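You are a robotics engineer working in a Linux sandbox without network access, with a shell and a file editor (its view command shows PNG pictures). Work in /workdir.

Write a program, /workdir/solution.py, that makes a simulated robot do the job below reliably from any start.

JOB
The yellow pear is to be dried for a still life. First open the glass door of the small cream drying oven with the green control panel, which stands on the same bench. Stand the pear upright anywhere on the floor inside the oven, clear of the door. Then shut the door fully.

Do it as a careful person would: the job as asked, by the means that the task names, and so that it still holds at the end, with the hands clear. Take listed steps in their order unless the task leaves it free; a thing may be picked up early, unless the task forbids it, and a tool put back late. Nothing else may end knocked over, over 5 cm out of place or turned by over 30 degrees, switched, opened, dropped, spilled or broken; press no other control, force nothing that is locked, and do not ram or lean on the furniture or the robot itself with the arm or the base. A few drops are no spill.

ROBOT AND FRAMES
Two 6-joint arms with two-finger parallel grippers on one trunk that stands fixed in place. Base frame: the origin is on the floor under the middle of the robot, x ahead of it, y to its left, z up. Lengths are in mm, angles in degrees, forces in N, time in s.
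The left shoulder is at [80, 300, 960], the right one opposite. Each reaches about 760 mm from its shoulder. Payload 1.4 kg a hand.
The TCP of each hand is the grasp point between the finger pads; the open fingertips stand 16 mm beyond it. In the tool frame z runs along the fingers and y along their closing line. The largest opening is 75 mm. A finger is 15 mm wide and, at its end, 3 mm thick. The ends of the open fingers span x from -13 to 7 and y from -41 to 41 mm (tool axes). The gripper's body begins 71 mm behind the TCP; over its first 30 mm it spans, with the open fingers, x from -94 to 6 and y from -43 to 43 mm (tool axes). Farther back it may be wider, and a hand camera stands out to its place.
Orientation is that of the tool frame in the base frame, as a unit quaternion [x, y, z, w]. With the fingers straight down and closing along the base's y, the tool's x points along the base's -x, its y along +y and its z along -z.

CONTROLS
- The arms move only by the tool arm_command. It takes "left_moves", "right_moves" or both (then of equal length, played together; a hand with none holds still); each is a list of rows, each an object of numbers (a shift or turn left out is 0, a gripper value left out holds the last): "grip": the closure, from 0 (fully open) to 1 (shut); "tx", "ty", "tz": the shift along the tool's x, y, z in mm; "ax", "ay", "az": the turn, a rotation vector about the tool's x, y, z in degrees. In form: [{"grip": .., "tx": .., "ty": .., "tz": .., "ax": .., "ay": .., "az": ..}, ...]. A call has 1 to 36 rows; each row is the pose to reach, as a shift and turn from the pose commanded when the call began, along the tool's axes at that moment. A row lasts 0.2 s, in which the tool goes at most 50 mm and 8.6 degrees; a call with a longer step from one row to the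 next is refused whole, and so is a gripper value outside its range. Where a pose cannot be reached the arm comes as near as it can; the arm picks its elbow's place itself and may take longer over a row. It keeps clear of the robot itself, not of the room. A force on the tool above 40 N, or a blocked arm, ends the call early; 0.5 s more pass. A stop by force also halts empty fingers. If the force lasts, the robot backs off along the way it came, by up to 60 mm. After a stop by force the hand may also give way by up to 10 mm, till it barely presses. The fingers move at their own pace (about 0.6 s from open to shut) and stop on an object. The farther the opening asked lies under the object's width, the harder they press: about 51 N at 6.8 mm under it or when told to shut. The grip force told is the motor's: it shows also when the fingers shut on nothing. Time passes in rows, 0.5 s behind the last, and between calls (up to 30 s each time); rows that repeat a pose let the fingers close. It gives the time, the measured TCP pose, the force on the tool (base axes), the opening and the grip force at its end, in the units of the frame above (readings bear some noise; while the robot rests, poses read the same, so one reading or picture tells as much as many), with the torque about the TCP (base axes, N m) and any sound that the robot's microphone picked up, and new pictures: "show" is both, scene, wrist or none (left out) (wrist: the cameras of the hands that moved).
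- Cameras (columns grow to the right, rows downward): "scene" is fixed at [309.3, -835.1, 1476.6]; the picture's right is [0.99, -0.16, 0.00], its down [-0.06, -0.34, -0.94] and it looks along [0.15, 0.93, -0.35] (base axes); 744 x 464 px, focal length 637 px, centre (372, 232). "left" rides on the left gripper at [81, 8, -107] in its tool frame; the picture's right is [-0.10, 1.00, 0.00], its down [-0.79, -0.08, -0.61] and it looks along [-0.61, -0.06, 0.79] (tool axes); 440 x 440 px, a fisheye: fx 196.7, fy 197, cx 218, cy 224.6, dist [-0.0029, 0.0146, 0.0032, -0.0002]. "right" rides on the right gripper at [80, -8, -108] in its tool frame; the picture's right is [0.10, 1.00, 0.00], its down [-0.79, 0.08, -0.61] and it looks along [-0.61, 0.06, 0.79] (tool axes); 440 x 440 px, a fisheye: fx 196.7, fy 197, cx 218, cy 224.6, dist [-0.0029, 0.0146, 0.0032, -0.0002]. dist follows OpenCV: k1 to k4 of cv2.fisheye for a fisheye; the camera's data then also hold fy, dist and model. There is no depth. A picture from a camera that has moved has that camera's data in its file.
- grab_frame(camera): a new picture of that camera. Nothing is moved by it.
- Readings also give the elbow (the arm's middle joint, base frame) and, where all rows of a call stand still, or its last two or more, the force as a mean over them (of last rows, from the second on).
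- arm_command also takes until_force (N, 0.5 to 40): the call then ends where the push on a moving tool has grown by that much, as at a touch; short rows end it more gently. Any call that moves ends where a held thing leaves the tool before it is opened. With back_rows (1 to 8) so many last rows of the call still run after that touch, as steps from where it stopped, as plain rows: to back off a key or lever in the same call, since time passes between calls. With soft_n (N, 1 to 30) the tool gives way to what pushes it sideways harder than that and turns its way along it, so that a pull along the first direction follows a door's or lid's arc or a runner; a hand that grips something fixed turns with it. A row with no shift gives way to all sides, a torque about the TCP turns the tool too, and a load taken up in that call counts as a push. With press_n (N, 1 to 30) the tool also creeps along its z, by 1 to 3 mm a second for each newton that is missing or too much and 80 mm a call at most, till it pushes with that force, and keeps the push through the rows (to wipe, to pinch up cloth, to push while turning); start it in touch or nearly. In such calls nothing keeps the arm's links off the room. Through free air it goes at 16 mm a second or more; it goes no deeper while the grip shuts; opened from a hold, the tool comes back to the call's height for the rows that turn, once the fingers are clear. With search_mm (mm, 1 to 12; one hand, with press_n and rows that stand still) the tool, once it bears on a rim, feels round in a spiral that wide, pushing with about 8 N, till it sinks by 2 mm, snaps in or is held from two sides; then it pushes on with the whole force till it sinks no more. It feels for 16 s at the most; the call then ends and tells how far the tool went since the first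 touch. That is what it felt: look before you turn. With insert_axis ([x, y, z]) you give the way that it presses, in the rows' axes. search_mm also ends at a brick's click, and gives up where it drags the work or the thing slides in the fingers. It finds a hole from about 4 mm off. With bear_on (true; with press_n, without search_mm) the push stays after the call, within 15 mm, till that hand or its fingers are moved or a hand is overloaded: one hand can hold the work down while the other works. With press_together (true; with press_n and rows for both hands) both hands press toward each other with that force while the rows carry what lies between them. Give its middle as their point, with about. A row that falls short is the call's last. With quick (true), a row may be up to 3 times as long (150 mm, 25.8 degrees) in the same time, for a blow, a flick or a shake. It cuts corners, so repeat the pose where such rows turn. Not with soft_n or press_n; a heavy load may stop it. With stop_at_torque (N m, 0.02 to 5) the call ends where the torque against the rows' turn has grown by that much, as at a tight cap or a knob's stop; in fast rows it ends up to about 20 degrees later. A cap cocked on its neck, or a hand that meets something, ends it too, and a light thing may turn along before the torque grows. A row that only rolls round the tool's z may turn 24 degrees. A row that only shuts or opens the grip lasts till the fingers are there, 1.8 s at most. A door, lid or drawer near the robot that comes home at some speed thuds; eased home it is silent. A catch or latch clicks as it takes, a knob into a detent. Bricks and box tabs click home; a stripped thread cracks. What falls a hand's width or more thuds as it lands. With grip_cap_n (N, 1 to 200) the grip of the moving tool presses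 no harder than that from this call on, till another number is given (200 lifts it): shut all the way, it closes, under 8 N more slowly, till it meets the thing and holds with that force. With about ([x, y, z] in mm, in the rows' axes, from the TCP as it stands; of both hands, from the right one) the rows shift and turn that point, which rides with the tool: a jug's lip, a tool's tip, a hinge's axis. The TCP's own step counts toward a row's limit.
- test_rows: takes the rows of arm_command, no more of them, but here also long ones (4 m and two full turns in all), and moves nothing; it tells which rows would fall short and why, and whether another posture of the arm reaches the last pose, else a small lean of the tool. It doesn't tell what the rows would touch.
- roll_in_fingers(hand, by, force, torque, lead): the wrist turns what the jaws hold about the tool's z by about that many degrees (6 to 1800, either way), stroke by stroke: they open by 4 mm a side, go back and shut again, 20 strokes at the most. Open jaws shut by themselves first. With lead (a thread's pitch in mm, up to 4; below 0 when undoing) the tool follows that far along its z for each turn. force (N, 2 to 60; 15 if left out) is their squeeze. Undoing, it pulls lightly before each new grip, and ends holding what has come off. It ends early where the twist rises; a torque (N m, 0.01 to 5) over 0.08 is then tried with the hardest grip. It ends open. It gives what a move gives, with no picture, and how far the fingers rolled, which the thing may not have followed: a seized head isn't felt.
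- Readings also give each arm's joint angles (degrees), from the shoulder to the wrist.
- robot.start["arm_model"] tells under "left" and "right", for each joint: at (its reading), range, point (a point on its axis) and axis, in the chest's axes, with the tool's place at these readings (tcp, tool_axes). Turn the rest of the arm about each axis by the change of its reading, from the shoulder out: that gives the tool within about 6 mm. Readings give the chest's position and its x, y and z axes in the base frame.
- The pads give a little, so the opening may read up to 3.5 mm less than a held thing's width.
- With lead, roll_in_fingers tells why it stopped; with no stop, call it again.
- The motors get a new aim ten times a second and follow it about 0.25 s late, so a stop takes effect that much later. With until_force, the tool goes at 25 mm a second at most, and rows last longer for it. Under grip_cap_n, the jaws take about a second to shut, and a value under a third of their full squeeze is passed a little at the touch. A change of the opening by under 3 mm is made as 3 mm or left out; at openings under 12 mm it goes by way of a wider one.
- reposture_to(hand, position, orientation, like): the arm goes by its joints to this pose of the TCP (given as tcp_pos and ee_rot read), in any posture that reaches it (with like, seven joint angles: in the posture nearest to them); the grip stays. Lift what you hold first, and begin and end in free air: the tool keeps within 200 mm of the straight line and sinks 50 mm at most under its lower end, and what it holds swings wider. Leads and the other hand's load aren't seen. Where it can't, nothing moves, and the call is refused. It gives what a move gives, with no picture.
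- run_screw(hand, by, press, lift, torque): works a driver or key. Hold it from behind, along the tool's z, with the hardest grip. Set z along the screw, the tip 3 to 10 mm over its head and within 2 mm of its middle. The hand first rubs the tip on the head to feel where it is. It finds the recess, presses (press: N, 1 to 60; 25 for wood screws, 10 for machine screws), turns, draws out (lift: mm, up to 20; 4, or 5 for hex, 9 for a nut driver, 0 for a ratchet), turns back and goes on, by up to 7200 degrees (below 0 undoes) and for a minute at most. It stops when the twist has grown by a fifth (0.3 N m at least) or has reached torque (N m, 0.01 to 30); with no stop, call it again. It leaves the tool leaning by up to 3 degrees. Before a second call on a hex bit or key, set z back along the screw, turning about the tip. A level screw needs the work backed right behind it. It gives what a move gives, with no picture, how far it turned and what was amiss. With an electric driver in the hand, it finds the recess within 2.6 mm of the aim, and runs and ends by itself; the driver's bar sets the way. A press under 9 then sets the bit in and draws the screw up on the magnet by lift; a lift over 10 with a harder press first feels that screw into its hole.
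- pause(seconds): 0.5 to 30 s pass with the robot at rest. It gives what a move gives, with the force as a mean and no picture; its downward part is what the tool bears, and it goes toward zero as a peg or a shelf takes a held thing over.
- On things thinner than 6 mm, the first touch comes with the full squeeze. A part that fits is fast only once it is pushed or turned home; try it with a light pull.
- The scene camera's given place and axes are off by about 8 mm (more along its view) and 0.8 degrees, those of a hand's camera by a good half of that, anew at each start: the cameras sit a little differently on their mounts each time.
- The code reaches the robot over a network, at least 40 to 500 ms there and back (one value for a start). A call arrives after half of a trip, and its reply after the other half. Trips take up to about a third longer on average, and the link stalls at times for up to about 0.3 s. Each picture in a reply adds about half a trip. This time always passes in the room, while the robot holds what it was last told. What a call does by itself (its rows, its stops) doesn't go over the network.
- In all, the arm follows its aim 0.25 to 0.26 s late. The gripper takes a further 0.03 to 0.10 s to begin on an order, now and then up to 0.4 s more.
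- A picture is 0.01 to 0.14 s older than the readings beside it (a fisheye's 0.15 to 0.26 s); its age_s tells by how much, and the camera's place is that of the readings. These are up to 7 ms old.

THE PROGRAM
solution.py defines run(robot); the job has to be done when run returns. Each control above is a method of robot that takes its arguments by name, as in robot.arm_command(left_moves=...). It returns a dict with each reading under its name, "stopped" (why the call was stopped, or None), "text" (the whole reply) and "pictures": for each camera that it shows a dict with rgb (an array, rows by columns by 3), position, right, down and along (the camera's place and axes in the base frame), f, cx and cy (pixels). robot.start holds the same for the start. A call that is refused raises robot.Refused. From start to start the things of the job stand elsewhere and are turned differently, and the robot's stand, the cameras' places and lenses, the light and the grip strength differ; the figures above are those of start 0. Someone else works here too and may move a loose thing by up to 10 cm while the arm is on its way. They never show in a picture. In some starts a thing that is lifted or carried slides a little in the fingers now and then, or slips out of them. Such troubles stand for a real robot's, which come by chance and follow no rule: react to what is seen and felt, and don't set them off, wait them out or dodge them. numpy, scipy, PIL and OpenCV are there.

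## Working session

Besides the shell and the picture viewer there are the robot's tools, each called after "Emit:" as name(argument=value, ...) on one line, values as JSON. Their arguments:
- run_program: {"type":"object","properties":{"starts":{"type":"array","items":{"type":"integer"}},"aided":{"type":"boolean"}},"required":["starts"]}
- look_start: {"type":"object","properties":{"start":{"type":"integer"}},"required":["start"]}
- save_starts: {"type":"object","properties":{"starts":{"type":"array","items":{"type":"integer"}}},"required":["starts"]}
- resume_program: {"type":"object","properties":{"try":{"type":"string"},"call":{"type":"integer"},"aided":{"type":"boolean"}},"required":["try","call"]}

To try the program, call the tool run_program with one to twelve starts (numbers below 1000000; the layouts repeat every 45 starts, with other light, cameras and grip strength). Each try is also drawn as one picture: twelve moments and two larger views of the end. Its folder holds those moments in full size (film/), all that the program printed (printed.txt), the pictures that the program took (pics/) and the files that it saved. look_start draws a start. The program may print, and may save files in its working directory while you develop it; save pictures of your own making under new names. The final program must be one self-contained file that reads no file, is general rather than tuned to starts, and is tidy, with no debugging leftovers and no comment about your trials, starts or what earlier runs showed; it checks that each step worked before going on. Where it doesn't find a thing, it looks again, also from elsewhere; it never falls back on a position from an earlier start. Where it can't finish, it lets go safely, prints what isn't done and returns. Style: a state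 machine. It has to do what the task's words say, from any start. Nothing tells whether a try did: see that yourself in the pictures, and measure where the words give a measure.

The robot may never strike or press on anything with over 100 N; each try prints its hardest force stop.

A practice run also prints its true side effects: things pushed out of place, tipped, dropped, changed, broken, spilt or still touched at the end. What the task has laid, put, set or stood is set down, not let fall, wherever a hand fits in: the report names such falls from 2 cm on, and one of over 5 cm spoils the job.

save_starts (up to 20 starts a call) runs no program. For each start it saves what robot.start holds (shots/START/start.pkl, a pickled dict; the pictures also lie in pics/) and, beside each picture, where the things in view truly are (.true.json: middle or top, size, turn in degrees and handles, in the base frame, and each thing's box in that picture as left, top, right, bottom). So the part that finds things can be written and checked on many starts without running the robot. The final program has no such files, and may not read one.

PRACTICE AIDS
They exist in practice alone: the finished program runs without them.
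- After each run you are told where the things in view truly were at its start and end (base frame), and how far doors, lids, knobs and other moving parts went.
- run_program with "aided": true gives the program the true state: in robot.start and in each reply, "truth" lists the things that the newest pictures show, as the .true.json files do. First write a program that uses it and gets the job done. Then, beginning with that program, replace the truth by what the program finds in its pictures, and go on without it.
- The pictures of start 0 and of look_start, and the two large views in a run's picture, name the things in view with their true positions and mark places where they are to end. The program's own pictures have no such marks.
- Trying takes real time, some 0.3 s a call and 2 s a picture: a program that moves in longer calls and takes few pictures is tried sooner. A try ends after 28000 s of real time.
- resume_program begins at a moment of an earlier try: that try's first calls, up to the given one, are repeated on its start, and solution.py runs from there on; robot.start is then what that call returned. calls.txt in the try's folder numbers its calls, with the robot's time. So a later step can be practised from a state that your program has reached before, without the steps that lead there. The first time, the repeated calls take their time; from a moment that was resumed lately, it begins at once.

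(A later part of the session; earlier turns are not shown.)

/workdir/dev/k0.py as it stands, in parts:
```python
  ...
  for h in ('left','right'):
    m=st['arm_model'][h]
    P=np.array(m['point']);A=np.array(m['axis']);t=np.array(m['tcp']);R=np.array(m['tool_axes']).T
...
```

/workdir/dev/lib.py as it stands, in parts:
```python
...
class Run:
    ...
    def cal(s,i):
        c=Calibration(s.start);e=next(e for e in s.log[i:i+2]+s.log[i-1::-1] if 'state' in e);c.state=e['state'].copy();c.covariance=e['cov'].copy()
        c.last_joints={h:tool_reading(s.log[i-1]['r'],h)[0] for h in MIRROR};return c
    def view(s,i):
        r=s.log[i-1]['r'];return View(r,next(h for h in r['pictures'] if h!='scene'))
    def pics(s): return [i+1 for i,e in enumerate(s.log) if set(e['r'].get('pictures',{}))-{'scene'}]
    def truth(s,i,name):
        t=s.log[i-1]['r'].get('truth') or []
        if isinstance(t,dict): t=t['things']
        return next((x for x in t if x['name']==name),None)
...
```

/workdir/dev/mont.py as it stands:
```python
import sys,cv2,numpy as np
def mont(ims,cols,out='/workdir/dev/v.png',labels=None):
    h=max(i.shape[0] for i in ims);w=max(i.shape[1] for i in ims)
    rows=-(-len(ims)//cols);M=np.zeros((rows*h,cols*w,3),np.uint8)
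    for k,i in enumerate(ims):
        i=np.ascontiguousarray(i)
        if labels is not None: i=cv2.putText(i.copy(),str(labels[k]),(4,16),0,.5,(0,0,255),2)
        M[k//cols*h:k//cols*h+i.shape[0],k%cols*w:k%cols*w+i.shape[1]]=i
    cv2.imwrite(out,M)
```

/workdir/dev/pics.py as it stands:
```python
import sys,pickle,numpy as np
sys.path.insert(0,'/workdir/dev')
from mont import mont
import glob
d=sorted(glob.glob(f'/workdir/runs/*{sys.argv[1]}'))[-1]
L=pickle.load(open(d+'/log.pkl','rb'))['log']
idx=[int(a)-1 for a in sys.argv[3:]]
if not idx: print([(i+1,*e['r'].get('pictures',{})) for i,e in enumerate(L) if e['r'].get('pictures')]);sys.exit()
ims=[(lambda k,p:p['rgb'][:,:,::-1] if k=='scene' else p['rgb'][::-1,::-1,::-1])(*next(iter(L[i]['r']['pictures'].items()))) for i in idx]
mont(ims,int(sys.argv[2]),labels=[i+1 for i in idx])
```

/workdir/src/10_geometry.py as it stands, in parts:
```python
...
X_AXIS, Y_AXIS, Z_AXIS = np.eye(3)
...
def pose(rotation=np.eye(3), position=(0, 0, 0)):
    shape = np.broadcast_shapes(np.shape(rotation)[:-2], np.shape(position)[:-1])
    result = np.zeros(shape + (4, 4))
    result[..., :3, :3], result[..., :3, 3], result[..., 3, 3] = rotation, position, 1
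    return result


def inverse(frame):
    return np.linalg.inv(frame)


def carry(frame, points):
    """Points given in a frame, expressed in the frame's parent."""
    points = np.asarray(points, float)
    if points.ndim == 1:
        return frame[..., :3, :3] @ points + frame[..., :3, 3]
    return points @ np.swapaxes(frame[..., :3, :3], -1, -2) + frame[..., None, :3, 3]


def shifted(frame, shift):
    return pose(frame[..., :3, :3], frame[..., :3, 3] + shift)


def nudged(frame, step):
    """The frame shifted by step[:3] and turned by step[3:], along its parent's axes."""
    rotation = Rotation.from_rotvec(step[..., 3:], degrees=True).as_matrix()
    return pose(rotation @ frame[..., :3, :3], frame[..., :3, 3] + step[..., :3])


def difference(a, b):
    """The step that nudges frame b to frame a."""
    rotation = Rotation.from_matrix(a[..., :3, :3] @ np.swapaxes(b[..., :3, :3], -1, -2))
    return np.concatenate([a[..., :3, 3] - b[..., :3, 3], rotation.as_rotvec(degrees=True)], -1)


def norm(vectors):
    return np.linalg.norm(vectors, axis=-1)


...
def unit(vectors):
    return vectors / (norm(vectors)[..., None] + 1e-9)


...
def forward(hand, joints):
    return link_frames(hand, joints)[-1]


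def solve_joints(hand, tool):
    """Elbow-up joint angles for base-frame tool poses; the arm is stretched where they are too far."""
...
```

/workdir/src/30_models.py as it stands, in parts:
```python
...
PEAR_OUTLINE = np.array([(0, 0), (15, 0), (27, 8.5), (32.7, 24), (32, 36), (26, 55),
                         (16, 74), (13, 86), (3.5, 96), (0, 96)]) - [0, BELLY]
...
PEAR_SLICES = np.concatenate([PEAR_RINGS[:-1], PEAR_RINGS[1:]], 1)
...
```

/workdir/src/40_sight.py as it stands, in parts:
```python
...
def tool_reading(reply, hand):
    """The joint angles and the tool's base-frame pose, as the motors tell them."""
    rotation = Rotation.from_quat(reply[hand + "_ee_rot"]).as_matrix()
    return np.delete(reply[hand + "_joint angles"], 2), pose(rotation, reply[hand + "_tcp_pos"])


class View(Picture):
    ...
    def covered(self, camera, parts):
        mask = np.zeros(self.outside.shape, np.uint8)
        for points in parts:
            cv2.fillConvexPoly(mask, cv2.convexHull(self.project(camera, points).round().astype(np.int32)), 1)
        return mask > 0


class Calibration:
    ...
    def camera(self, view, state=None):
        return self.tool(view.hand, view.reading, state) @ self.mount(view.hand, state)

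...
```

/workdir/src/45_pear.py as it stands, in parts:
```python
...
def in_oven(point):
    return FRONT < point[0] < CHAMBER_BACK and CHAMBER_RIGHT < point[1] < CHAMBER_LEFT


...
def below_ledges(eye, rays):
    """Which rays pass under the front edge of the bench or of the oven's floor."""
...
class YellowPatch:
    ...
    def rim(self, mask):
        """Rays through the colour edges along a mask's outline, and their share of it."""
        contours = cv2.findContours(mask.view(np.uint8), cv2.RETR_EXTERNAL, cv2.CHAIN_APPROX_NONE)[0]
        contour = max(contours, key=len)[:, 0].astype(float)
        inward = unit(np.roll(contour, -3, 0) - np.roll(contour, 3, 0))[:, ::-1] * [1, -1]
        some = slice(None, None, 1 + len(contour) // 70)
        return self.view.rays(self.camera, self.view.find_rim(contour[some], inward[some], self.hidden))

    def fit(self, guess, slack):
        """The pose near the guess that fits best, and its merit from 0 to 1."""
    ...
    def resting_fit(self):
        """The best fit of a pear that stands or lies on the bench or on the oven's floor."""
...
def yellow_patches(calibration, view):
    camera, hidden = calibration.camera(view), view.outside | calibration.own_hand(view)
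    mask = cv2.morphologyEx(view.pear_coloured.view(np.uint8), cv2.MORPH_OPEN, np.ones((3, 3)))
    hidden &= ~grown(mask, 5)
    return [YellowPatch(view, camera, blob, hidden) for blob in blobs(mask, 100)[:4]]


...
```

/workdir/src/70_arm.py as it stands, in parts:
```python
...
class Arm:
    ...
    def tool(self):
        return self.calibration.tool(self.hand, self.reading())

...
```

View /workdir/dev/v.png

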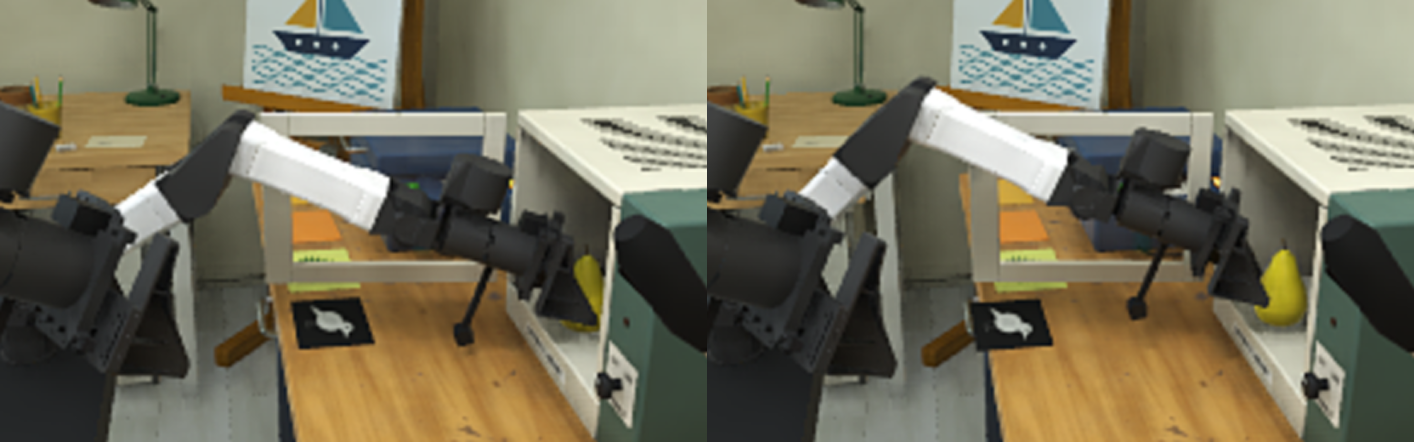

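```bash
cd /workdir && cat > dev/trace.py <<'E'
import sys;sys.path.insert(0,'/workdir/dev')
from lib import *
R=Run(sys.argv[1]);hand=sys.argv[2];lo,hi=int(sys.argv[3]),int(sys.argv[4])
cmd=tool_reading(R.start,hand)[1]
for i,e in enumerate(R.log,1):
    r=e['r']
    if hand+'_joint angles' not in r: continue
    T=tool_reading(r,hand)[1]
    if e['name']=='reposture_to' and e['kw']['hand']==hand:
        cmd=pose(Rotation.from_quat(e['kw']['orientation']).as_matrix(),e['kw']['position'])
    elif hand+'_moves' in e['kw']:
        rows=e['kw'][hand+'_moves'];P=cmd@nudged(np.eye(4),np.array([[q[k] for k in ('tx','ty','tz','ax','ay','az')] for q in rows]));cmd=P[-1]
        if lo<=i<=hi:
            c=R.cal(i);J=tool_reading(r,hand)[0]
            print(i,[s for s in e['stack'] if s not in('send','follow','go')][-1][:9],len(rows),'dt %.1f'%(r['clock']-R.log[i-2]['r']['clock']),'r-c',difference(T,cmd)[:3],'Jc',solve_joints(hand,cmd)[1:4],'dJ',J-solve_joints(hand,cmd),'tool',c.tool(hand,tool_reading(r,hand))[:3,3],'F',r[hand+'_ft_force'],r[hand+'_gripper_width'],(r['stopped'] or '')[29:50])
        if r['stopped']: cmd=T
E
python dev/trace.py 010_start0 left 127 136;python dev/trace.py 010_start0 left 153 160; grep -E '^\[(130|156|152|184)\] (held|obs)' runs/010_start0/notes.txt; python dev/pics.py 010_start0 4 60 81 130 156
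```

```text
127 travel 19 dt 5.1 r-c [-0.4 -1.6  1.1] Jc [ 32.   90.2 -12.1] dJ [ 0.1  0.1 -1.2  2.   0.   0.2] tool [ -44.6 -108.2  117.2] F [-6.3, 0.9, -2.2] 60.2 
128 look 2 dt 1.1 r-c [-0.4 -1.6  1.2] Jc [ 32.   90.2 -12.1] dJ [ 0.1  0.1 -1.2  2.   0.1  0.2] tool [ -43.5 -107.7  118.3] F [-5.8, 0.6, -1.4] 60.2 
129 travel 9 dt 3.0 r-c [ -2.4  -0.9 -10.5] Jc [65.2 29.2 17.1] dJ [  0.    6.5 -13.    9.5  -0.5  -0.3] tool [  58.7 -115.5  107.7] F [-0.3, 0.9, -0.8] 60.2 
130 look 2 dt 1.1 r-c [ -0.9  -1.3 -22.9] Jc [65.2 29.2 17.1] dJ [  0.    8.1 -13.9   9.4  -0.5  -0.2] tool [  60.3 -115.9   95.2] F [3.6, 0.1, -4.1] 60.2 
131 go_straig 4 dt 1.8 r-c [ -1.4  -0.4 -30.3] Jc [62.9 33.8 13.6] dJ [ -0.1   8.1 -13.2  10.1  -0.4   0.3] tool [  60.  -113.3   91.8] F [11.5, -2.3, -3.2] 60.2 
132 go_straig 4 dt 1.5 r-c [ 0.5 -1.4  8.5] Jc [62.4 37.5 10.4] dJ [ 0.   1.7 -5.7  4.4 -0.4  0.3] tool [  61.6 -114.3  119.4] F [-15.0, 2.6, -3.0] 60.2 
133 go_straig 9 dt 2.7 r-c [ 1.2 -1.9  3.8] Jc [63.5 38.8 11.1] dJ [ 0.1  2.4 -6.1  4.7 -0.1  0.1] tool [  58.8 -114.1   86.7] F [-15.1, 2.6, -3.1] 60.2 
134 let_go 4 dt 1.5 r-c [ -1.9   0.6 -17.2] Jc [66.4 32.5 16.1] dJ [ -0.1   5.9 -10.5   8.2  -0.3   0.2] tool [  56.4 -114.9   63.5] F [8.5, -1.9, -1.1] 60.2 
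135 set_finge 4 dt 1.7 r-c [ 5.8 -0.9  9.7] Jc [66.4 32.5 16.1] dJ [-0.1  4.1 -9.9  4.9 -0.3  0.2] tool [  63.3 -116.3   91.1] F [6.5, -0.8, 0.4] 75.0 
136 go_straig 9 dt 3.0 r-c [ 1.9 -0.3  8.8] Jc [43.9 68.1  1.6] dJ [-0.  -0.5  0.2 -1.1 -0.2  0.2] tool [   5.1 -103.4  122. ] F [-9.1, 2.3, -3.5] 75.0  the arm was blocked;
153 travel 10 dt 3.1 r-c [ -4.8   1.8 -22.8] Jc [30.  90.1 -8.9] dJ [-0.2  1.4  0.2  2.  -0.6 -0.3] tool [-50.2 -90.6 101. ] F [2.0, 0.0, -4.0] 59.2 
154 look 2 dt 1.1 r-c [ -6.1   2.1 -25.8] Jc [30.  90.1 -8.9] dJ [-0.2  1.4  0.5  2.1 -0.6 -0.3] tool [-50.4 -90.4  98.4] F [-2.7, 0.6, -3.5] 59.2 
155 travel 9 dt 2.7 r-c [ -2.3   1.6 -10.9] Jc [62.9 33.9 13.9] dJ [-0.2  3.3 -6.4  6.1 -0.5  0.3] tool [  59.4 -112.   106.8] F [-3.4, 1.7, -0.4] 59.2 
156 look 2 dt 1.2 r-c [ -0.5   1.3 -23.7] Jc [62.9 33.9 13.9] dJ [-0.2  4.8 -7.1  6.  -0.5  0.3] tool [  61.3 -112.4   93.8] F [14.3, -1.9, -0.9] 59.2 
157 go_straig 6 dt 2.1 r-c [ 0.8  2.9 -6. ] Jc [63.9 34.6 11.2] dJ [-0.2  2.5 -5.   4.1  0.3 -0.2] tool [  62.5 -132.8  104.4] F [8.0, -1.6, -0.7] 59.2 
158 settle 5 dt 1.8 r-c [  0.9   2.1 -11.6] Jc [61.3 36.8  9.4] dJ [-0.2  2.5 -4.1  3.6  0.1 -0. ] tool [  61.4 -132.8  119.7] F [5.6, -1.2, -0.6] 59.2 
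159 settle 6 dt 1.9 r-c [0.6 0.4 0.8] Jc [62.9 36.8  9.8] dJ [-0.1  2.5 -6.   4.8 -0.3 -0. ] tool [  61.8 -132.4  110.3] F [0.2, -0.4, 0.3] 59.2 
160 settle 6 dt 1.9 r-c [  0.3   1.2 -18.7] Jc [61.1 36.8  9.2] dJ [-0.1  3.6 -5.4  5.   0.1  0.5] tool [  61.5 -132.7  114.7] F [0.2, 0.3, -2.9] 59.2 
[130] observe left miss [ 1.8 -3.7 -3. ] corr None
[130] held 60.2 [-0.8 -0.3  0.8  0.1 -3.1 -0.1]
[152] observe left miss [  2.8  -1.  -12.8] corr [ 0.8  0.9 -3.1  0.   0.1  0.1]
[152] held 59.2 [-4.3 -1.9  8.7 -0.3 -3.6  0.6]
[156] observe left miss [ 2.7 -0.7 -3.6] corr None
[156] held 59.2 [-0.8 -0.   0.4 -0.4 -2.4  0.7]
[184] observe left miss [-0.2  1.4 23.2] corr [ 1.3  0.2 -0.6 -0.  -0.1  0.2]
[184] held 55.1 [-2.6 -1.8  7.1 -0.1 -2.   0.2]
```

View /workdir/dev/v.png

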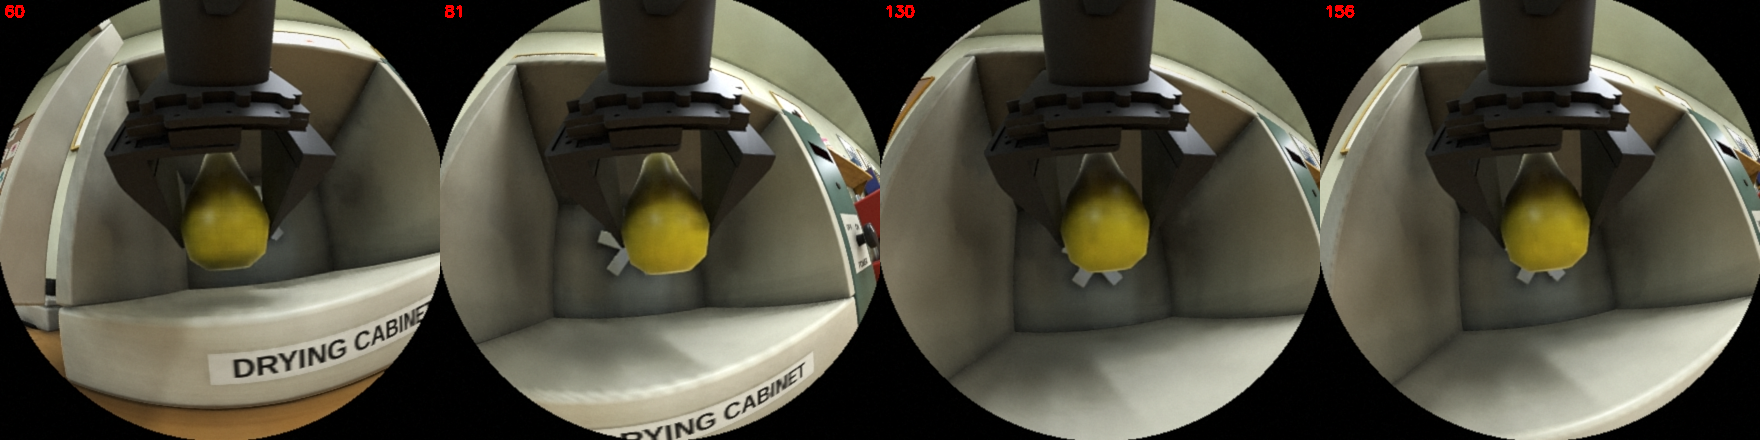

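```bash
cd /workdir && cat src/10_geometry.py > solution.py && cat >> solution.py <<'E'
import pickle
np.set_printoptions(precision=1,suppress=True,linewidth=200)
def rd(r,h='left'): return np.delete(r[h+"_joint angles"],2), pose(Rotation.from_quat(r[h+"_ee_rot"]).as_matrix(), r[h+"_tcp_pos"])
def run(robot):
    r=robot.start;out=[]
    r=robot.reposture_to(hand='left',position=r['left_tcp_pos'],orientation=r['left_ee_rot'],like=r['left_joint angles'])
    cmd=rd(robot.start)[1]
    def go(T,n):
        nonlocal cmd
        d=difference(inverse(cmd)@T,np.eye(4))
        r=robot.arm_command(left_moves=[dict(zip(("tx","ty","tz","ax","ay","az"),(d*(k+1)/n).tolist())) for k in range(n)])
        cmd=rd(r)[1] if r['stopped'] else T
        return r
    T=shifted(cmd,[0,-40,50]);go(T,6)
    for el in (60,50,44,40,36,33,30,27,24,40):
        xs=np.arange(-50,200,0.5);C=shifted(T,xs[:,None]*X_AXIS);G=C[abs(solve_joints('left',C)[:,2]-el).argmin()]
        rs=[go(G,8)]+[go(G,1) for _ in range(5)]
        out.append(f"{el} x {G[0,3]:.0f} dz {np.array([rd(r)[1][2,3]-G[2,3] for r in rs])} el {np.array([rd(r)[0][2] for r in rs])} Fx {np.array([r['left_ft_force'][0] for r in rs])} {[r['stopped'][:30] for r in rs if r['stopped']]} t {rs[-1]['clock']-rs[0]['clock']:.1f}")
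    open('notes.txt','w').write('\n'.join(out)+'\n')
E
```

```text
(no output)
```

Emit:
resume_program(try="010_start0", call=58)

```text
start 0: the program ran to its end; ended at 196 s after 62 calls; force stops 0; side effects: sill pear is still touched; picture: runs/011_start0/film.png
truly, at the start (base frame, mm): drying cabinet door middle [690.0, 114.0, 1050.0], turned to 0.0 degrees (shut 0.0, open 115.0); pear middle [546.0, 50.0, 928.0], turned 142.0 degrees; hare transfer film middle [451.0, -325.0, 880.0], turned -90.0 degrees; bird film negative middle [456.0, 285.0, 880.0], turned -91.0 degrees; cream coaster blank middle [456.0, -210.0, 882.0], turned -90.0 degrees; boat transfer film middle [451.0, -435.0, 880.0], turned -90.0 degrees; cyanotype sheet middle [461.0, 460.0, 880.0], turned -90.0 degrees; white coaster blank middle [478.0, -548.0, 882.0], turned 0.0 degrees; plate bench left drawer middle [609.0, -158.0, 760.0], slid to 0.0 (shut 0.0, open 360.0); orange polymer plate middle [461.0, 640.0, 881.0], turned -88.0 degrees; heat press die middle [656.0, -450.0, 964.0], slid to 0.0 (shut 0.0, open 24.0); heat press power switch middle [576.0, -588.0, 920.0], turned to 0.0 degrees (shut 0.0, open 90.0); screen squeegee middle [458.0, -670.0, 891.0], turned -90.0 degrees; plate bench far left drawer middle [609.0, 527.0, 760.0], slid to 0.0 (shut 0.0, open 360.0); exposure unit start button middle [626.0, 550.0, 975.0], slid to -0.0 (shut 0.0, open 4.0); heat press middle [689.0, -492.0, 990.0], turned -90.0 degrees
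truly, at the end (base frame, mm): drying cabinet door middle [520.0, 279.0, 1050.0], turned to 92.5 degrees (shut 0.0, open 115.0); pear middle [703.0, 134.0, 1022.0], turned -176.0 degrees; drying cabinet floor top [830.0, 120.0, 930.0], turned -90.0 degrees; drying cabinet middle [850.0, 75.0, 1025.0], turned -90.0 degrees; drying cabinet power switch middle [685.0, -85.0, 980.0], turned to 0.0 degrees (shut 0.0, open 90.0); drying cabinet fan middle [971.0, 120.0, 1060.0], turned to -0.0 degrees (shut 0.0, open 360.0); bird film negative middle [456.0, 285.0, 880.0], turned -91.0 degrees; cream coaster blank middle [456.0, -210.0, 882.0], turned -90.0 degrees; exposure unit cord middle [756.0, 423.0, 896.0]; hare transfer film middle [451.0, -325.0, 880.0], turned -90.0 degrees; plate bench left drawer middle [609.0, -158.0, 760.0], slid to 0.0 (shut 0.0, open 360.0); boat transfer film middle [451.0, -435.0, 880.0], turned -90.0 degrees; exposure unit timer dial middle [721.0, 550.0, 985.0], turned to 0.0 degrees (shut 0.0, open 270.0); cyanotype sheet middle [461.0, 460.0, 880.0], turned -90.0 degrees; heat press lever middle [593.0, -450.0, 1194.0], turned to -0.0 degrees (shut 0.0, open 42.0); drying cabinet cord middle [950.0, -217.0, 904.0]
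truly, parts that move: drying cabinet door turns from 0 (shut) to 115 (open) degrees: 0 at the start, 0 to 92.5 on the way, 92.5 at the end; plate bench left drawer slides from 0 (shut) to 360 (open) mm: 0 at the start, 0 to 0 on the way, 0 at the end; heat press die slides from 0 (shut) to 24 (open) mm: 0 at the start, 0 to 0 on the way, 0 at the end; heat press power switch turns from 0 (shut) to 90 (open) degrees: 0 at the start, 0 to 0 on the way, 0 at the end; plate bench far left drawer slides from 0 (shut) to 360 (open) mm: 0 at the start, 0 to 0 on the way, 0 at the end; exposure unit start button slides from 0 (shut) to 4 (open) mm: -0 at the start, -0 to -0 on the way, -0 at the end; drying cabinet power switch turns from 0 (shut) to 90 (open) degrees: 0 at the start, 0 to 0 on the way, 0 at the end; heat press lever turns from 0 (shut) to 42 (open) degrees: -0 at the start, -0 to -0 on the way, -0 at the end
```

```bash
cd /workdir && cat $(ls -d runs/* | tail -1)/notes.txt
```

```text
60 x 680 dz [-11.1 -11.  -11.  -11.  -10.9 -10.9] el [61.3 61.3 61.3 61.3 61.3 61.3] Fx [-6.6 -5.6 -6.6 -6.2 -6.5 -5.9] [] t 4.5
50 x 699 dz [-11.2 -11.1 -11.1 -11.1 -11.  -11. ] el [51.  50.9 50.9 50.9 50.9 50.9] Fx [-7.9 -7.5 -7.8 -7.4 -8.2 -7.8] [] t 4.5
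44 x 708 dz [-10.   -9.8  -9.8  -9.7  -9.7  -9.7] el [44.7 44.7 44.7 44.7 44.7 44.7] Fx [-12.3  -7.4  -7.2  -7.4  -6.7  -6.8] [] t 4.5
40 x 713 dz [-10.7 -10.6 -10.6 -10.6 -10.6 -10.6] el [41.2 41.2 41.2 41.2 41.2 41.2] Fx [-7.8 -7.1 -7.5 -6.3 -7.4 -7.3] [] t 4.5
36 x 717 dz [-11.2 -11.2 -11.2 -11.2 -11.2 -11.2] el [37.2 37.2 37.2 37.2 37.2 37.2] Fx [-6.6 -7.2 -6.5 -7.6 -6.  -6.5] [] t 4.5
33 x 720 dz [-10.5 -10.5 -10.5 -10.6 -10.6 -10.6] el [34. 34. 34. 34. 34. 34.] Fx [-5.3 -5.6 -5.2 -5.7 -4.9 -5.6] [] t 4.5
30 x 722 dz [-10.7 -10.4 -10.5 -10.5 -10.6 -10.6] el [31.  31.  31.  31.1 31.1 31.1] Fx [-9.  -1.6 -1.4 -0.8 -0.8 -1.9] [] t 4.5
27 x 724 dz [-15.  -18.9 -19.  -18.9 -18.9 -18.9] el [26.5 28.3 28.3 28.3 28.3 28.3] Fx [ 3.3 -1.5 -0.7 -1.7 -1.7 -1.9] [] t 4.5
24 x 726 dz [-20.4 -25.4 -24.9 -24.8 -24.7 -24.6] el [23.2 25.1 25.1 25.1 25.1 25.1] Fx [ 8.2 -6.9  0.3 -0.1  0.6  1.1] [] t 4.5
40 x 713 dz [-27.8 -30.  -28.6 -28.4 -28.2 -27.8] el [42.2 42.3 42.1 42.1 42.  42. ] Fx [-2.8 -7.3 -6.8 -6.3 -5.8 -5.5] [] t 4.6
```

```bash
cd /workdir && python - <<'E'
import sys;sys.path.insert(0,'/workdir/dev')
from lib import *
R=Run('010_start0')
print([(i,R.log[i-1]['r']['pictures']['left']['age_s']) for i in (58,60,81,130,156,184)])
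print(R.start['arm_model']['left'].keys()); print([ (j['range']) for j in R.start['arm_model']['left']['joints']] if 'joints' in R.start['arm_model']['left'] else R.start['arm_model']['left'])
print(R.log[155]['kw'])
open('/tmp/k.py','w').write('KW='+repr([R.log[i]['kw'] for i in (154,155)])+'\n')
E
cat src/10_geometry.py /tmp/k.py > solution.py && cat >> solution.py <<'E'
np.set_printoptions(precision=1,suppress=True,linewidth=200)
def rd(r,h='left'): return np.delete(r[h+"_joint angles"],2), pose(Rotation.from_quat(r[h+"_ee_rot"]).as_matrix(), r[h+"_tcp_pos"])
def run(robot):
    out=[]
    def rep(n,r):
        t=r.get('truth') or [];t=t['things'] if isinstance(t,dict) else t
        out.append(f"{n} {r['clock']} {rd(r)[1][:3,3]} {rd(r)[0]} {r['left_ft_force']} {[x['centre'] for x in t if x['name']=='pear']} {r['stopped']}")
    rep('move',robot.arm_command(**KW[0]))
    for k in (2,2,1,1,3,4,5,6): rep(f'look{k}',robot.arm_command(left_moves=[{}]*k,show='wrist'))
    for k in range(4): rep('pause',robot.pause(seconds=0.5))
    open('notes.txt','w').write('\n'.join(out)+'\n')
E
```

```text
[(58, 0.231), (60, 0.238), (81, 0.228), (130, 0.248), (156, 0.23), (184, 0.249)]
dict_keys(['at', 'range', 'point', 'axis', 'slides', 'tcp', 'tool_axes'])
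{'at': [-0.1, 7.12, 0.0, 117.37, 56.12, 90.36, -0.37], 'range': [[-148.0, 173.0], [-88.0, 118.0], [0.0, 0.0], [2.0, 175.0], [-88.0, 88.0], [2.0, 178.0], [-118.0, 118.0]], 'point': [[60.0, 300.0, -40.9], [80.0, 300.0, 0.0], [80.0, 300.0, 0.0], [112.7, 300.1, 262.0], [348.6, 300.5, 172.7], [387.3, 300.6, 98.3], [347.5, 300.7, 63.4]], 'axis': [[0.0, 0.0, -1.0], [-0.0018, 1.0, 0.0], [0.0, 0.0, 0.0], [-0.0018, 1.0, 0.0], [-0.0018, 1.0, 0.0], [0.9999, 0.0018, -0.0107], [0.0107, -0.0063, 0.9999]], 'slides': [False, False, False, False, False, False, False], 'tcp': [302.1, 301.8, -67.1], 'tool_axes': [[-0.9999, 0.0047, 0.0108], [0.0048, 1.0, 0.0063], [-0.0107, 0.0063, -0.9999]]}
{'left_moves': [{'tx': 4.547473508864641e-13, 'ty': -1.1368683772161603e-13, 'tz': -5.684341886080802e-14, 'ax': 7.907586996459831e-16, 'ay': -2.3891297661347183e-15, 'az': -9.30855149209976e-16}, {'tx': 4.547473508864641e-13, 'ty': -1.1368683772161603e-13, 'tz': -5.684341886080802e-14, 'ax': 7.907586996459831e-16, 'ay': -2.3891297661347183e-15, 'az': -9.30855149209976e-16}], 'show': 'wrist'}
```

Emit:
resume_program(try="010_start0", call=154, aided=true)

```text
start 0: the program ran to its end; ended at 346 s after 13 calls; force stops 0; side effects: sill pear is still touched; picture: runs/012_start0/film.png
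truly, at the start (base frame, mm): drying cabinet door middle [690.0, 114.0, 1050.0], turned to 0.0 degrees (shut 0.0, open 115.0); pear middle [546.0, 50.0, 928.0], turned 142.0 degrees; hare transfer film middle [451.0, -325.0, 880.0], turned -90.0 degrees; bird film negative middle [456.0, 285.0, 880.0], turned -91.0 degrees; cream coaster blank middle [456.0, -210.0, 882.0], turned -90.0 degrees; boat transfer film middle [451.0, -435.0, 880.0], turned -90.0 degrees; cyanotype sheet middle [461.0, 460.0, 880.0], turned -90.0 degrees; white coaster blank middle [478.0, -548.0, 882.0], turned 0.0 degrees; plate bench left drawer middle [609.0, -158.0, 760.0], slid to 0.0 (shut 0.0, open 360.0); orange polymer plate middle [461.0, 640.0, 881.0], turned -88.0 degrees; heat press die middle [656.0, -450.0, 964.0], slid to 0.0 (shut 0.0, open 24.0); heat press power switch middle [576.0, -588.0, 920.0], turned to 0.0 degrees (shut 0.0, open 90.0); screen squeegee middle [458.0, -670.0, 891.0], turned -90.0 degrees; plate bench far left drawer middle [609.0, 527.0, 760.0], slid to 0.0 (shut 0.0, open 360.0); exposure unit start button middle [626.0, 550.0, 975.0], slid to -0.0 (shut 0.0, open 4.0); heat press middle [689.0, -492.0, 990.0], turned -90.0 degrees
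truly, at the end (base frame, mm): drying cabinet door middle [521.0, 298.0, 1050.0], turned to 99.1 degrees (shut 0.0, open 115.0); pear middle [743.0, 163.0, 985.0], turned 168.0 degrees; drying cabinet floor top [830.0, 120.0, 930.0], turned -90.0 degrees; drying cabinet middle [850.0, 75.0, 1025.0], turned -90.0 degrees; drying cabinet fan middle [971.0, 120.0, 1060.0], turned to -0.0 degrees (shut 0.0, open 360.0); drying cabinet power switch middle [685.0, -85.0, 980.0], turned to 0.0 degrees (shut 0.0, open 90.0); exposure unit cord middle [756.0, 423.0, 896.0]; exposure unit plug middle [816.0, 430.0, 923.0], turned 0.0 degrees; cream coaster blank middle [456.0, -210.0, 882.0], turned -90.0 degrees; hare transfer film middle [451.0, -325.0, 880.0], turned -90.0 degrees; bird film negative middle [418.0, 286.0, 880.0], turned -90.0 degrees; boat transfer film middle [451.0, -435.0, 880.0], turned -90.0 degrees; plate bench left drawer middle [609.0, -158.0, 760.0], slid to 0.0 (shut 0.0, open 360.0); cyanotype sheet middle [461.0, 460.0, 880.0], turned -90.0 degrees; plate bench far left drawer middle [609.0, 527.0, 760.0], slid to 0.0 (shut 0.0, open 360.0); drying cabinet cord middle [950.0, -216.0, 904.0]
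truly, parts that move: drying cabinet door turns from 0 (shut) to 115 (open) degrees: 0 at the start, 0 to 99.1 on the way, 99.1 at the end; plate bench left drawer slides from 0 (shut) to 360 (open) mm: 0 at the start, 0 to 0 on the way, 0 at the end; heat press die slides from 0 (shut) to 24 (open) mm: 0 at the start, 0 to 0 on the way, 0 at the end; heat press power switch turns from 0 (shut) to 90 (open) degrees: 0 at the start, 0 to 0 on the way, 0 at the end; plate bench far left drawer slides from 0 (shut) to 360 (open) mm: 0 at the start, 0 to 0 on the way, 0 at the end; exposure unit start button slides from 0 (shut) to 4 (open) mm: -0 at the start, -0 to -0 on the way, -0 at the end; drying cabinet power switch turns from 0 (shut) to 90 (open) degrees: 0 at the start, 0 to 0 on the way, 0 at the end; drying cabinet fan turns from 0 (shut) to 360 (open) degrees: -0 at the start, -0 to -0 on the way, -0 at the end
```

```bash
cd /workdir && cat $(ls -d runs/* | tail -1)/notes.txt
```

```text
move 329.8 [758.8 164.2 975.3] [11.5 65.5 28.8 19.3 91.1 -3.4] [-4.7, 1.9, -1.0] [[756.0, 161.0, 1052.0]] None
look2 330.9 [759.9 163.9 957. ] [11.5 67.7 27.4 19.8 91.1 -3.4] [15.0, -2.6, -1.4] [[754.0, 161.0, 1027.0]] None
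look2 332.1 [759.6 163.8 953.9] [11.5 67.7 27.9 19.6 91.1 -3.4] [15.4, -2.1, -2.0] [[744.0, 163.0, 984.0]] None
look1 333.1 [759.6 163.8 954. ] [11.5 67.7 27.9 19.6 91.1 -3.4] [15.1, -2.4, -1.3] [[744.0, 163.0, 984.0]] None
look1 334.0 [759.5 163.7 954.1] [11.5 67.7 27.9 19.6 91.1 -3.4] [14.9, -2.3, -1.0] [[744.0, 163.0, 984.0]] None
look3 335.4 [759.5 163.7 954.2] [11.5 67.7 27.9 19.6 91.1 -3.4] [14.6, -2.5, -1.2] [[744.0, 163.0, 984.0]] None
look4 337.1 [759.5 163.6 954.3] [11.5 67.6 27.9 19.6 91.1 -3.4] [15.2, -2.8, -1.3] [[744.0, 163.0, 984.0]] None
look5 338.9 [759.3 163.5 954.4] [11.5 67.6 28.  19.6 91.1 -3.4] [13.9, -1.8, -1.7] [[744.0, 163.0, 985.0]] None
look6 340.9 [759.3 163.4 954.5] [11.5 67.6 28.  19.6 91.1 -3.4] [14.8, -2.8, -0.8] [[744.0, 163.0, 985.0]] None
pause 342.1 [759.3 163.4 954.7] [11.5 67.6 28.  19.6 91.1 -3.4] [13.8, -2.5, -0.2] [[744.0, 163.0, 985.0]] None
pause 343.3 [759.2 163.4 954.8] [11.5 67.5 28.  19.6 91.1 -3.4] [13.3, -2.0, -1.2] [[743.0, 163.0, 985.0]] None
pause 344.5 [759.2 163.3 954.9] [11.5 67.5 28.1 19.6 91.1 -3.4] [12.2, -2.5, -1.0] [[743.0, 163.0, 985.0]] None
pause 345.7 [759.2 163.3 955.1] [11.5 67.5 28.1 19.6 91.1 -3.4] [12.4, -2.6, -1.6] [[743.0, 163.0, 985.0]] None
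```

```bash
cd /workdir && cat > dev/pbias.py <<'E'
import sys;sys.path.insert(0,'/workdir/dev')
from lib import *
for n in sys.argv[1:]:
    R=Run(n);t0=R.start['truth'];t0=t0['things'] if isinstance(t0,dict) else t0
    piv=np.array(next(t for t in t0 if t['name']=='drying cabinet door')['pivot']);out=[]
    for i in R.pics()[2:]:
        p=R.truth(i,'pear')
        if not p or p['tilt']>5: continue
        b=np.array(p['centre'])-piv-[0,0,18.5];v=R.view(i)
        if v.opening<70 and v.opening>50: continue
        c=R.cal(i+1);cam=c.camera(v);d=norm(b-cam[:3,3])
        if d>330: continue
        fits=[q.resting_fit() for q in yellow_patches(c,v)];f,m=max(fits,key=lambda f:f[1],default=(None,0))
        if f is None: out.append(f'{i}:none');continue
        u=unit(b-cam[:3,3]);e=f[:3,3]-b;out.append(f'{i}: d{d:.0f} r{e@u:.1f} z{e[2]:.1f} m{m:.2f}')
    print(n,' | '.join(out[:14]))
E
python dev/pbias.py 010_start0 007_start19 007_start23 007_start32 006_start19
```

```text
010_start0 13: d261 r-9.1 z1.8 m0.92 | 15: d195 r-5.9 z0.9 m0.92 | 35:none | 49: d272 r-6.2 z0.0 m0.89 | 51: d197 r-5.4 z-1.3 m0.95 | 73: d270 r-8.3 z-0.9 m0.93 | 75: d196 r-8.8 z-0.8 m0.91 | 92: d270 r-9.0 z1.7 m0.89 | 94: d193 r-6.5 z0.2 m0.94 | 118: d261 r-6.1 z0.8 m0.90 | 120: d189 r-6.0 z-0.3 m0.95 | 143: d267 r-7.4 z-0.1 m0.91 | 145: d190 r-7.4 z-0.1 m0.95 | 171: d263 r-5.0 z-0.6 m0.92
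007_start19 10:none | 13:none | 16:none | 20:none | 24:none | 40: d238 r-7.2 z0.7 m0.92 | 45: d181 r-6.8 z-0.3 m0.94 | 52: d136 r-2.2 z4.6 m0.72
007_start23 10:none | 13:none | 18:none | 22:none | 26:none | 42: d247 r-8.6 z0.9 m0.92 | 47: d193 r-6.8 z0.2 m0.95 | 51: d144 r-5.8 z0.1 m0.75
007_start32 10: d111 r-11.3 z2.3 m0.91 | 13:none | 16:none | 20:none | 24:none | 40: d243 r-8.9 z-0.0 m0.89 | 42: d173 r-7.8 z-1.1 m0.94 | 49: d143 r5.6 z3.1 m0.61Traceback (most recent call last):
  File "/workdir/dev/pbias.py", line 11, in <module>
    c=R.cal(i+1);cam=c.camera(v);d=norm(b-cam[:3,3])
  File "/workdir/dev/lib.py", line 17, in cal
    c.last_joints={h:tool_reading(s.log[i-1]['r'],h)[0] for h in MIRROR};return c
                                  ~~~~~^^^^^
IndexError: list index out of range
```

```bash
cd /workdir && cat > dev/pfit3.py <<'E'
import sys;sys.path.insert(0,'/workdir/dev')
from lib import *
data=[]
for n in ('010_start0','007_start19','007_start23','007_start32'):
    R=Run(n);t0=R.start['truth'];t0=t0['things'] if isinstance(t0,dict) else t0
    piv=np.array(next(t for t in t0 if t['name']=='drying cabinet door')['pivot'])
    for i in R.pics()[2:]:
        if i>=len(R.log) or (n[:3]=='010' and (i>128 or i==81)): continue
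        p=R.truth(i,'pear')
        if not p or p['tilt']>3: continue
        b=np.array(p['centre'])-piv-[0,0,18.5];v=R.view(i)
        c=R.cal(i+1);cam=c.camera(v);d=norm(b-cam[:3,3])
        if d>530: continue
        ps=yellow_patches(c,v)
        if not ps: continue
        q=min(ps,key=lambda q:norm(q.middle-unit(b-cam[:3,3])))
        f,m=q.fit(pose(position=b),np.array([8,8,8,1,1,1.]))
        if m<0.55: continue
        rays=q.rim(v.covered(cam,carry(f,PEAR_SLICES)))
        if in_oven(b) or cam[2,3]<3: rays=rays[~below_ledges(q.eye,rays)]
        data.append((n[:3]+n[9:],i,d,b,cam[:3,3],rays,f[:3,3]-b,50<v.opening<70,m))
pickle.dump(data,open('/tmp/pf.pkl','wb'))
for x in data: print(x[0],x[1],'d%.0f'%x[2],'r%.1f'%(x[6]@unit(x[3]-x[4])),'held' if x[7] else '',len(x[5]),end=' | ')
import itertools
im=np.full((1000,1000,3),255,np.uint8)
for n,i,d,b,eye,rays,e,held,m in data:
    u=unit(b-eye);b2=b+e-u*(e@u);o=eye-b2
    t=-(rays[:,:2]@o[:2])/(rays[:,:2]**2).sum(1);P=o+rays*t[:,None];r=norm(P[:,:2])
    if abs(u[2])>0.3: continue
    for rr,z in zip(r,P[:,2]): cv2.circle(im,(int(rr*9)+(500 if d>300 else 0),int(680-z*9)),2,(0,0,255) if held else (255,0,0),-1)
for x in (0,500): cv2.polylines(im,[np.int32(np.c_[PEAR_OUTLINE[:,0]*9+x,680-PEAR_OUTLINE[:,1]*9])],False,(0,160,0),1)
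cv2.imwrite('dev/v.png',im)
E
python dev/pfit3.py
```

```text
0100 9 d510 r-11.3  47 | 0100 13 d261 r-9.0  60 | 0100 15 d195 r-5.8  61 | 0100 20 d144 r-2.3 held 46 | 0100 31 d507 r-8.5  46 | 0100 32 d432 r-7.3  55 | 0100 38 d431 r-9.0  55 | 0100 45 d508 r-9.6  47 | 0100 46 d431 r-8.8  55 | 0100 49 d272 r-5.9  58 | 0100 51 d197 r-5.3  60 | 0100 56 d143 r0.1 held 45 | 0100 58 d145 r-0.4 held 48 | 0100 60 d144 r1.0 held 47 | 0100 73 d270 r-8.0  58 | 0100 75 d196 r-8.6  59 | 0100 92 d270 r-8.8  57 | 0100 94 d193 r-6.5  57 | 0100 102 d140 r1.1 held 45 | 0100 104 d140 r2.0 held 49 | 0100 114 d505 r-5.3  46 | 0100 115 d433 r-8.6  56 | 0100 118 d261 r-6.0  60 | 0100 120 d189 r-6.0  63 | 0100 126 d143 r0.1 held 53 | 0100 128 d143 r-0.4 held 46 | 00719 6 d530 r-6.8  45 | 00719 8 d415 r-6.1  52 | 00719 22 d414 r-10.2  58 | 00719 25 d414 r-9.2  59 | 00719 27 d413 r-8.6  55 | 00719 29 d438 r-8.3  58 | 00719 37 d528 r-6.1  46 | 00719 38 d414 r-8.5  55 | 00719 40 d238 r-7.2  67 | 00719 45 d181 r-6.6  65 | 00719 52 d136 r-11.0  27 | 00719 54 d136 r-4.9 held 25 | 00719 56 d136 r-2.8 held 42 | 00723 6 d508 r-7.1  47 | 00723 8 d385 r-10.3  62 | 00723 24 d384 r-12.0  64 | 00723 27 d384 r-11.5  63 | 00723 29 d384 r-11.0  62 | 00723 31 d412 r-12.8  63 | 00723 39 d511 r-1.9  44 | 00723 40 d384 r-11.0  63 | 00723 42 d247 r-8.4  64 | 00723 47 d193 r-6.7  60 | 00723 51 d144 r-6.5  27 | 00723 53 d144 r-3.7 held 24 | 00723 55 d145 r-3.2 held 44 | 00732 8 d417 r-6.1  52 | 00732 10 d111 r-7.6  22 | 00732 22 d417 r-10.7  58 | 00732 25 d417 r16.3  54 | 00732 27 d417 r-5.6  51 | 00732 29 d430 r-12.2  58 | 00732 38 d417 r-10.6  57 | 00732 40 d243 r-8.8  66 | 00732 42 d173 r-7.8  67 | 
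```

View /workdir/dev/v.png

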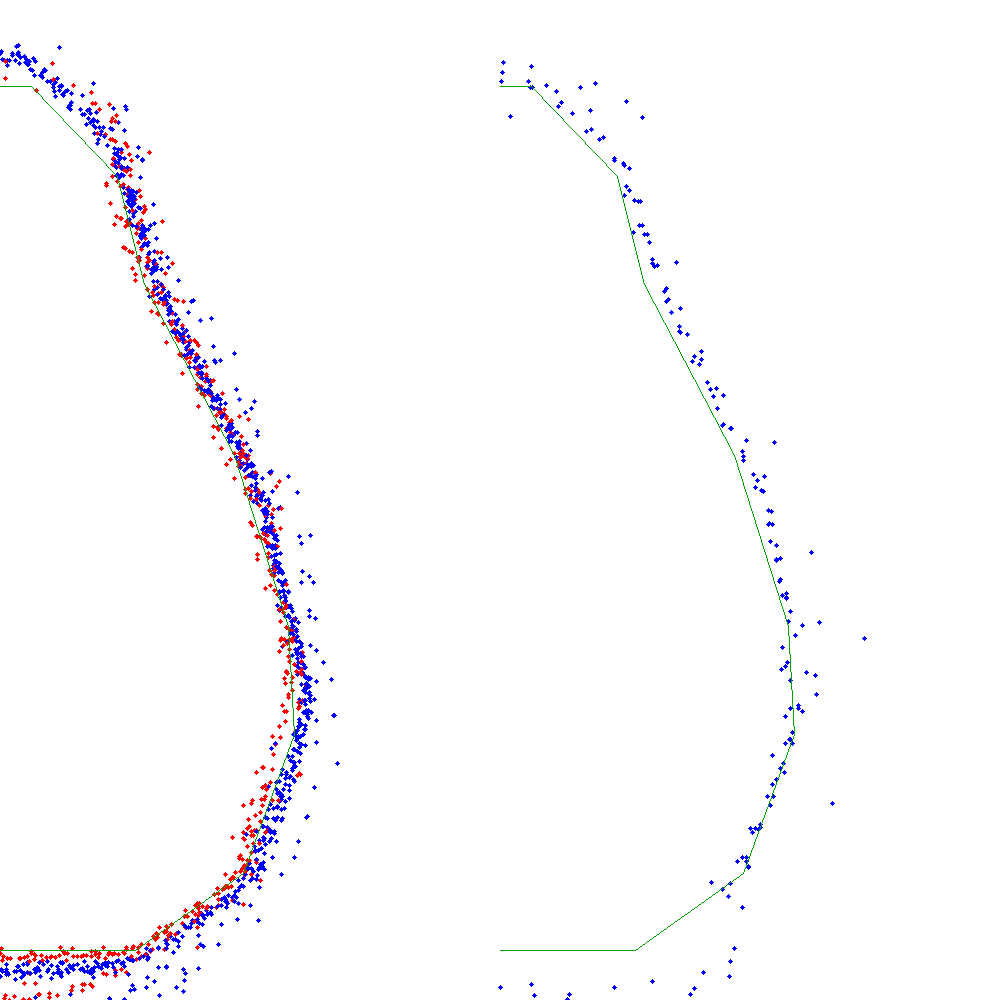

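```bash
cd /workdir && cat src/10_geometry.py > solution.py && cat >> solution.py <<'E'
np.set_printoptions(precision=1,suppress=True,linewidth=200)
def rd(r,h='left'): return np.delete(r[h+"_joint angles"],2), pose(Rotation.from_quat(r[h+"_ee_rot"]).as_matrix(), r[h+"_tcp_pos"])
def run(robot):
    r=robot.start;out=[]
    r=robot.reposture_to(hand='left',position=r['left_tcp_pos'],orientation=r['left_ee_rot'],like=r['left_joint angles'])
    cmd=rd(robot.start)[1]
    def go(T,n,**k):
        nonlocal cmd
        d=difference(inverse(cmd)@T,np.eye(4))
        r=robot.arm_command(left_moves=[dict(zip(("tx","ty","tz","ax","ay","az"),(d*(k+1)/n).tolist())) for k in range(n)],**k)
        cmd=rd(r)[1] if r['stopped'] else T
        return r
    def rep(r):
        t=r.get('truth') or [];t=t['things'] if isinstance(t,dict) else t
        out.append(f"{rd(r)[1][:3,3]} {rd(r)[0]} {[x['now'] for x in t if x['name']=='drying cabinet door']} {r['stopped']}")
    go(shifted(cmd,[0,-20,25]),6)
    for J in ([16,60,38,12,107.6,4.6],[14.5,60,38,12,107.6,4.6],[13.3,60,38,12,107.6,4.6],[12.5,60,38,12,107.6,4.6],[11.5,60,38,12,107.6,4.6],
              [11.5,60,38,12,98,2],[11.5,60,38,12,90,0],[10.5,60,38,12,85,0],[9.5,60,38,12,80,0]):
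        rep(go(forward('left',np.array(J,float)),30 if J[0]==16 else 8,show='scene'))
    open('notes.txt','w').write('\n'.join(out)+'\n')
E
```

```text
(no output)
```

Emit:
resume_program(try="010_start0", call=58, aided=true)

```text
start 0: the program ran to its end; ended at 154 s after 11 calls; force stops 0; side effects: sill pear is still touched; drying cabinet door is still touched; picture: runs/013_start0/film.png
truly, at the start (base frame, mm): drying cabinet door middle [690.0, 114.0, 1050.0], turned to 0.0 degrees (shut 0.0, open 115.0); pear middle [546.0, 50.0, 928.0], turned 142.0 degrees; hare transfer film middle [451.0, -325.0, 880.0], turned -90.0 degrees; bird film negative middle [456.0, 285.0, 880.0], turned -91.0 degrees; cream coaster blank middle [456.0, -210.0, 882.0], turned -90.0 degrees; boat transfer film middle [451.0, -435.0, 880.0], turned -90.0 degrees; cyanotype sheet middle [461.0, 460.0, 880.0], turned -90.0 degrees; white coaster blank middle [478.0, -548.0, 882.0], turned 0.0 degrees; plate bench left drawer middle [609.0, -158.0, 760.0], slid to 0.0 (shut 0.0, open 360.0); orange polymer plate middle [461.0, 640.0, 881.0], turned -88.0 degrees; heat press die middle [656.0, -450.0, 964.0], slid to 0.0 (shut 0.0, open 24.0); heat press power switch middle [576.0, -588.0, 920.0], turned to 0.0 degrees (shut 0.0, open 90.0); screen squeegee middle [458.0, -670.0, 891.0], turned -90.0 degrees; plate bench far left drawer middle [609.0, 527.0, 760.0], slid to 0.0 (shut 0.0, open 360.0); exposure unit start button middle [626.0, 550.0, 975.0], slid to -0.0 (shut 0.0, open 4.0); heat press middle [689.0, -492.0, 990.0], turned -90.0 degrees
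truly, at the end (base frame, mm): drying cabinet door middle [521.0, 296.0, 1050.0], turned to 98.4 degrees (shut 0.0, open 115.0); pear middle [739.0, 152.0, 1011.0], turned 161.0 degrees; drying cabinet floor top [830.0, 120.0, 930.0], turned -90.0 degrees; drying cabinet middle [850.0, 75.0, 1025.0], turned -90.0 degrees; drying cabinet power switch middle [685.0, -85.0, 980.0], turned to 0.0 degrees (shut 0.0, open 90.0); drying cabinet fan middle [971.0, 120.0, 1060.0], turned to -0.0 degrees (shut 0.0, open 360.0); exposure unit cord middle [756.0, 423.0, 896.0]; cream coaster blank middle [456.0, -210.0, 882.0], turned -90.0 degrees; bird film negative middle [456.0, 285.0, 880.0], turned -91.0 degrees; hare transfer film middle [451.0, -325.0, 880.0], turned -90.0 degrees; exposure unit timer dial middle [721.0, 550.0, 985.0], turned to 0.0 degrees (shut 0.0, open 270.0); boat transfer film middle [451.0, -435.0, 880.0], turned -90.0 degrees; plate bench left drawer middle [609.0, -158.0, 760.0], slid to 0.0 (shut 0.0, open 360.0); cyanotype sheet middle [461.0, 460.0, 880.0], turned -90.0 degrees; drying cabinet cord middle [950.0, -216.0, 904.0]; heat press lever middle [593.0, -450.0, 1194.0], turned to -0.0 degrees (shut 0.0, open 42.0)
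truly, parts that move: drying cabinet door turns from 0 (shut) to 115 (open) degrees: 0 at the start, 0 to 98.4 on the way, 98.4 at the end; plate bench left drawer slides from 0 (shut) to 360 (open) mm: 0 at the start, 0 to 0 on the way, 0 at the end; heat press die slides from 0 (shut) to 24 (open) mm: 0 at the start, 0 to 0 on the way, 0 at the end; heat press power switch turns from 0 (shut) to 90 (open) degrees: 0 at the start, 0 to 0 on the way, 0 at the end; plate bench far left drawer slides from 0 (shut) to 360 (open) mm: 0 at the start, 0 to 0 on the way, 0 at the end; exposure unit start button slides from 0 (shut) to 4 (open) mm: -0 at the start, -0 to -0 on the way, -0 at the end; drying cabinet power switch turns from 0 (shut) to 90 (open) degrees: 0 at the start, 0 to 0 on the way, 0 at the end; drying cabinet fan turns from 0 (shut) to 360 (open) degrees: -0 at the start, -0 to -0 on the way, -0 at the end
```

```bash
cd /workdir && cat $(ls -d runs/* | tail -1)/notes.txt
```

```text
[743.3 150.3 984.1] [ 16.2  59.5  39.6  13.4 107.8   5. ] [92.5] None
[748.1 168.2 984.2] [ 14.7  59.9  39.1  13.5 107.5   4.7] [93.2] None
[750.7 181.7 983.1] [ 13.5  60.   39.   13.5 107.5   4.7] [94.4] None
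[753.4 191.7 982.7] [ 12.7  60.5  38.2  13.8 107.5   4.7] [95.3] None
[754.4 203.6 982.3] [ 11.7  60.3  38.6  13.7 107.5   4.7] [96.3] None
[753.7 180.4 977.2] [11.6 60.2 39.2 13.5 98.4  2.4] [96.6] None
[751.6 160.2 976.7] [11.5 60.5 38.6 13.7 90.4  0.2] [96.7] None
[749.7 155.9 976.7] [10.8 60.1 39.5 13.2 85.6  0. ] [97.3] None
[748.8 154.9 976.6] [ 9.6 60.5 38.8 13.6 80.4  0.1] [98.4] None
```

```bash
cd /workdir && python - <<'E'
s=open('solution.py').read()
a=s.index("    for J in (");b=s.index("    open('notes")
s=s[:a]+'''    for J,n in (([18,66,30,15,100,0],34),([16.5,66,30,15,100,0],6),([15,66,30,15,100,0],6),([15,55,48,8,90,0],12),([13,55,48,8,90,0],6),([11,55,48,8,85,0],6),
              ([11,50,60,2,80,0],10),([9,50,60,2,75,0],6),([7,50,60,2,70,0],6),([7,42,78,-7,70,0],12),([4,42,78,-7,65,0],6),([1,42,78,-7,65,0],6),([1,32,95,-14,65,0],12),([-2,32,95,-14,60,0],6),([-5,32,95,-14,60,0],6)):
        r=go(forward('left',np.array(J,float)),n,show='scene')
        if n==6: rep(r)
'''+s[b:]
open('solution.py','w').write(s)
E
```

```text
(no output)
```

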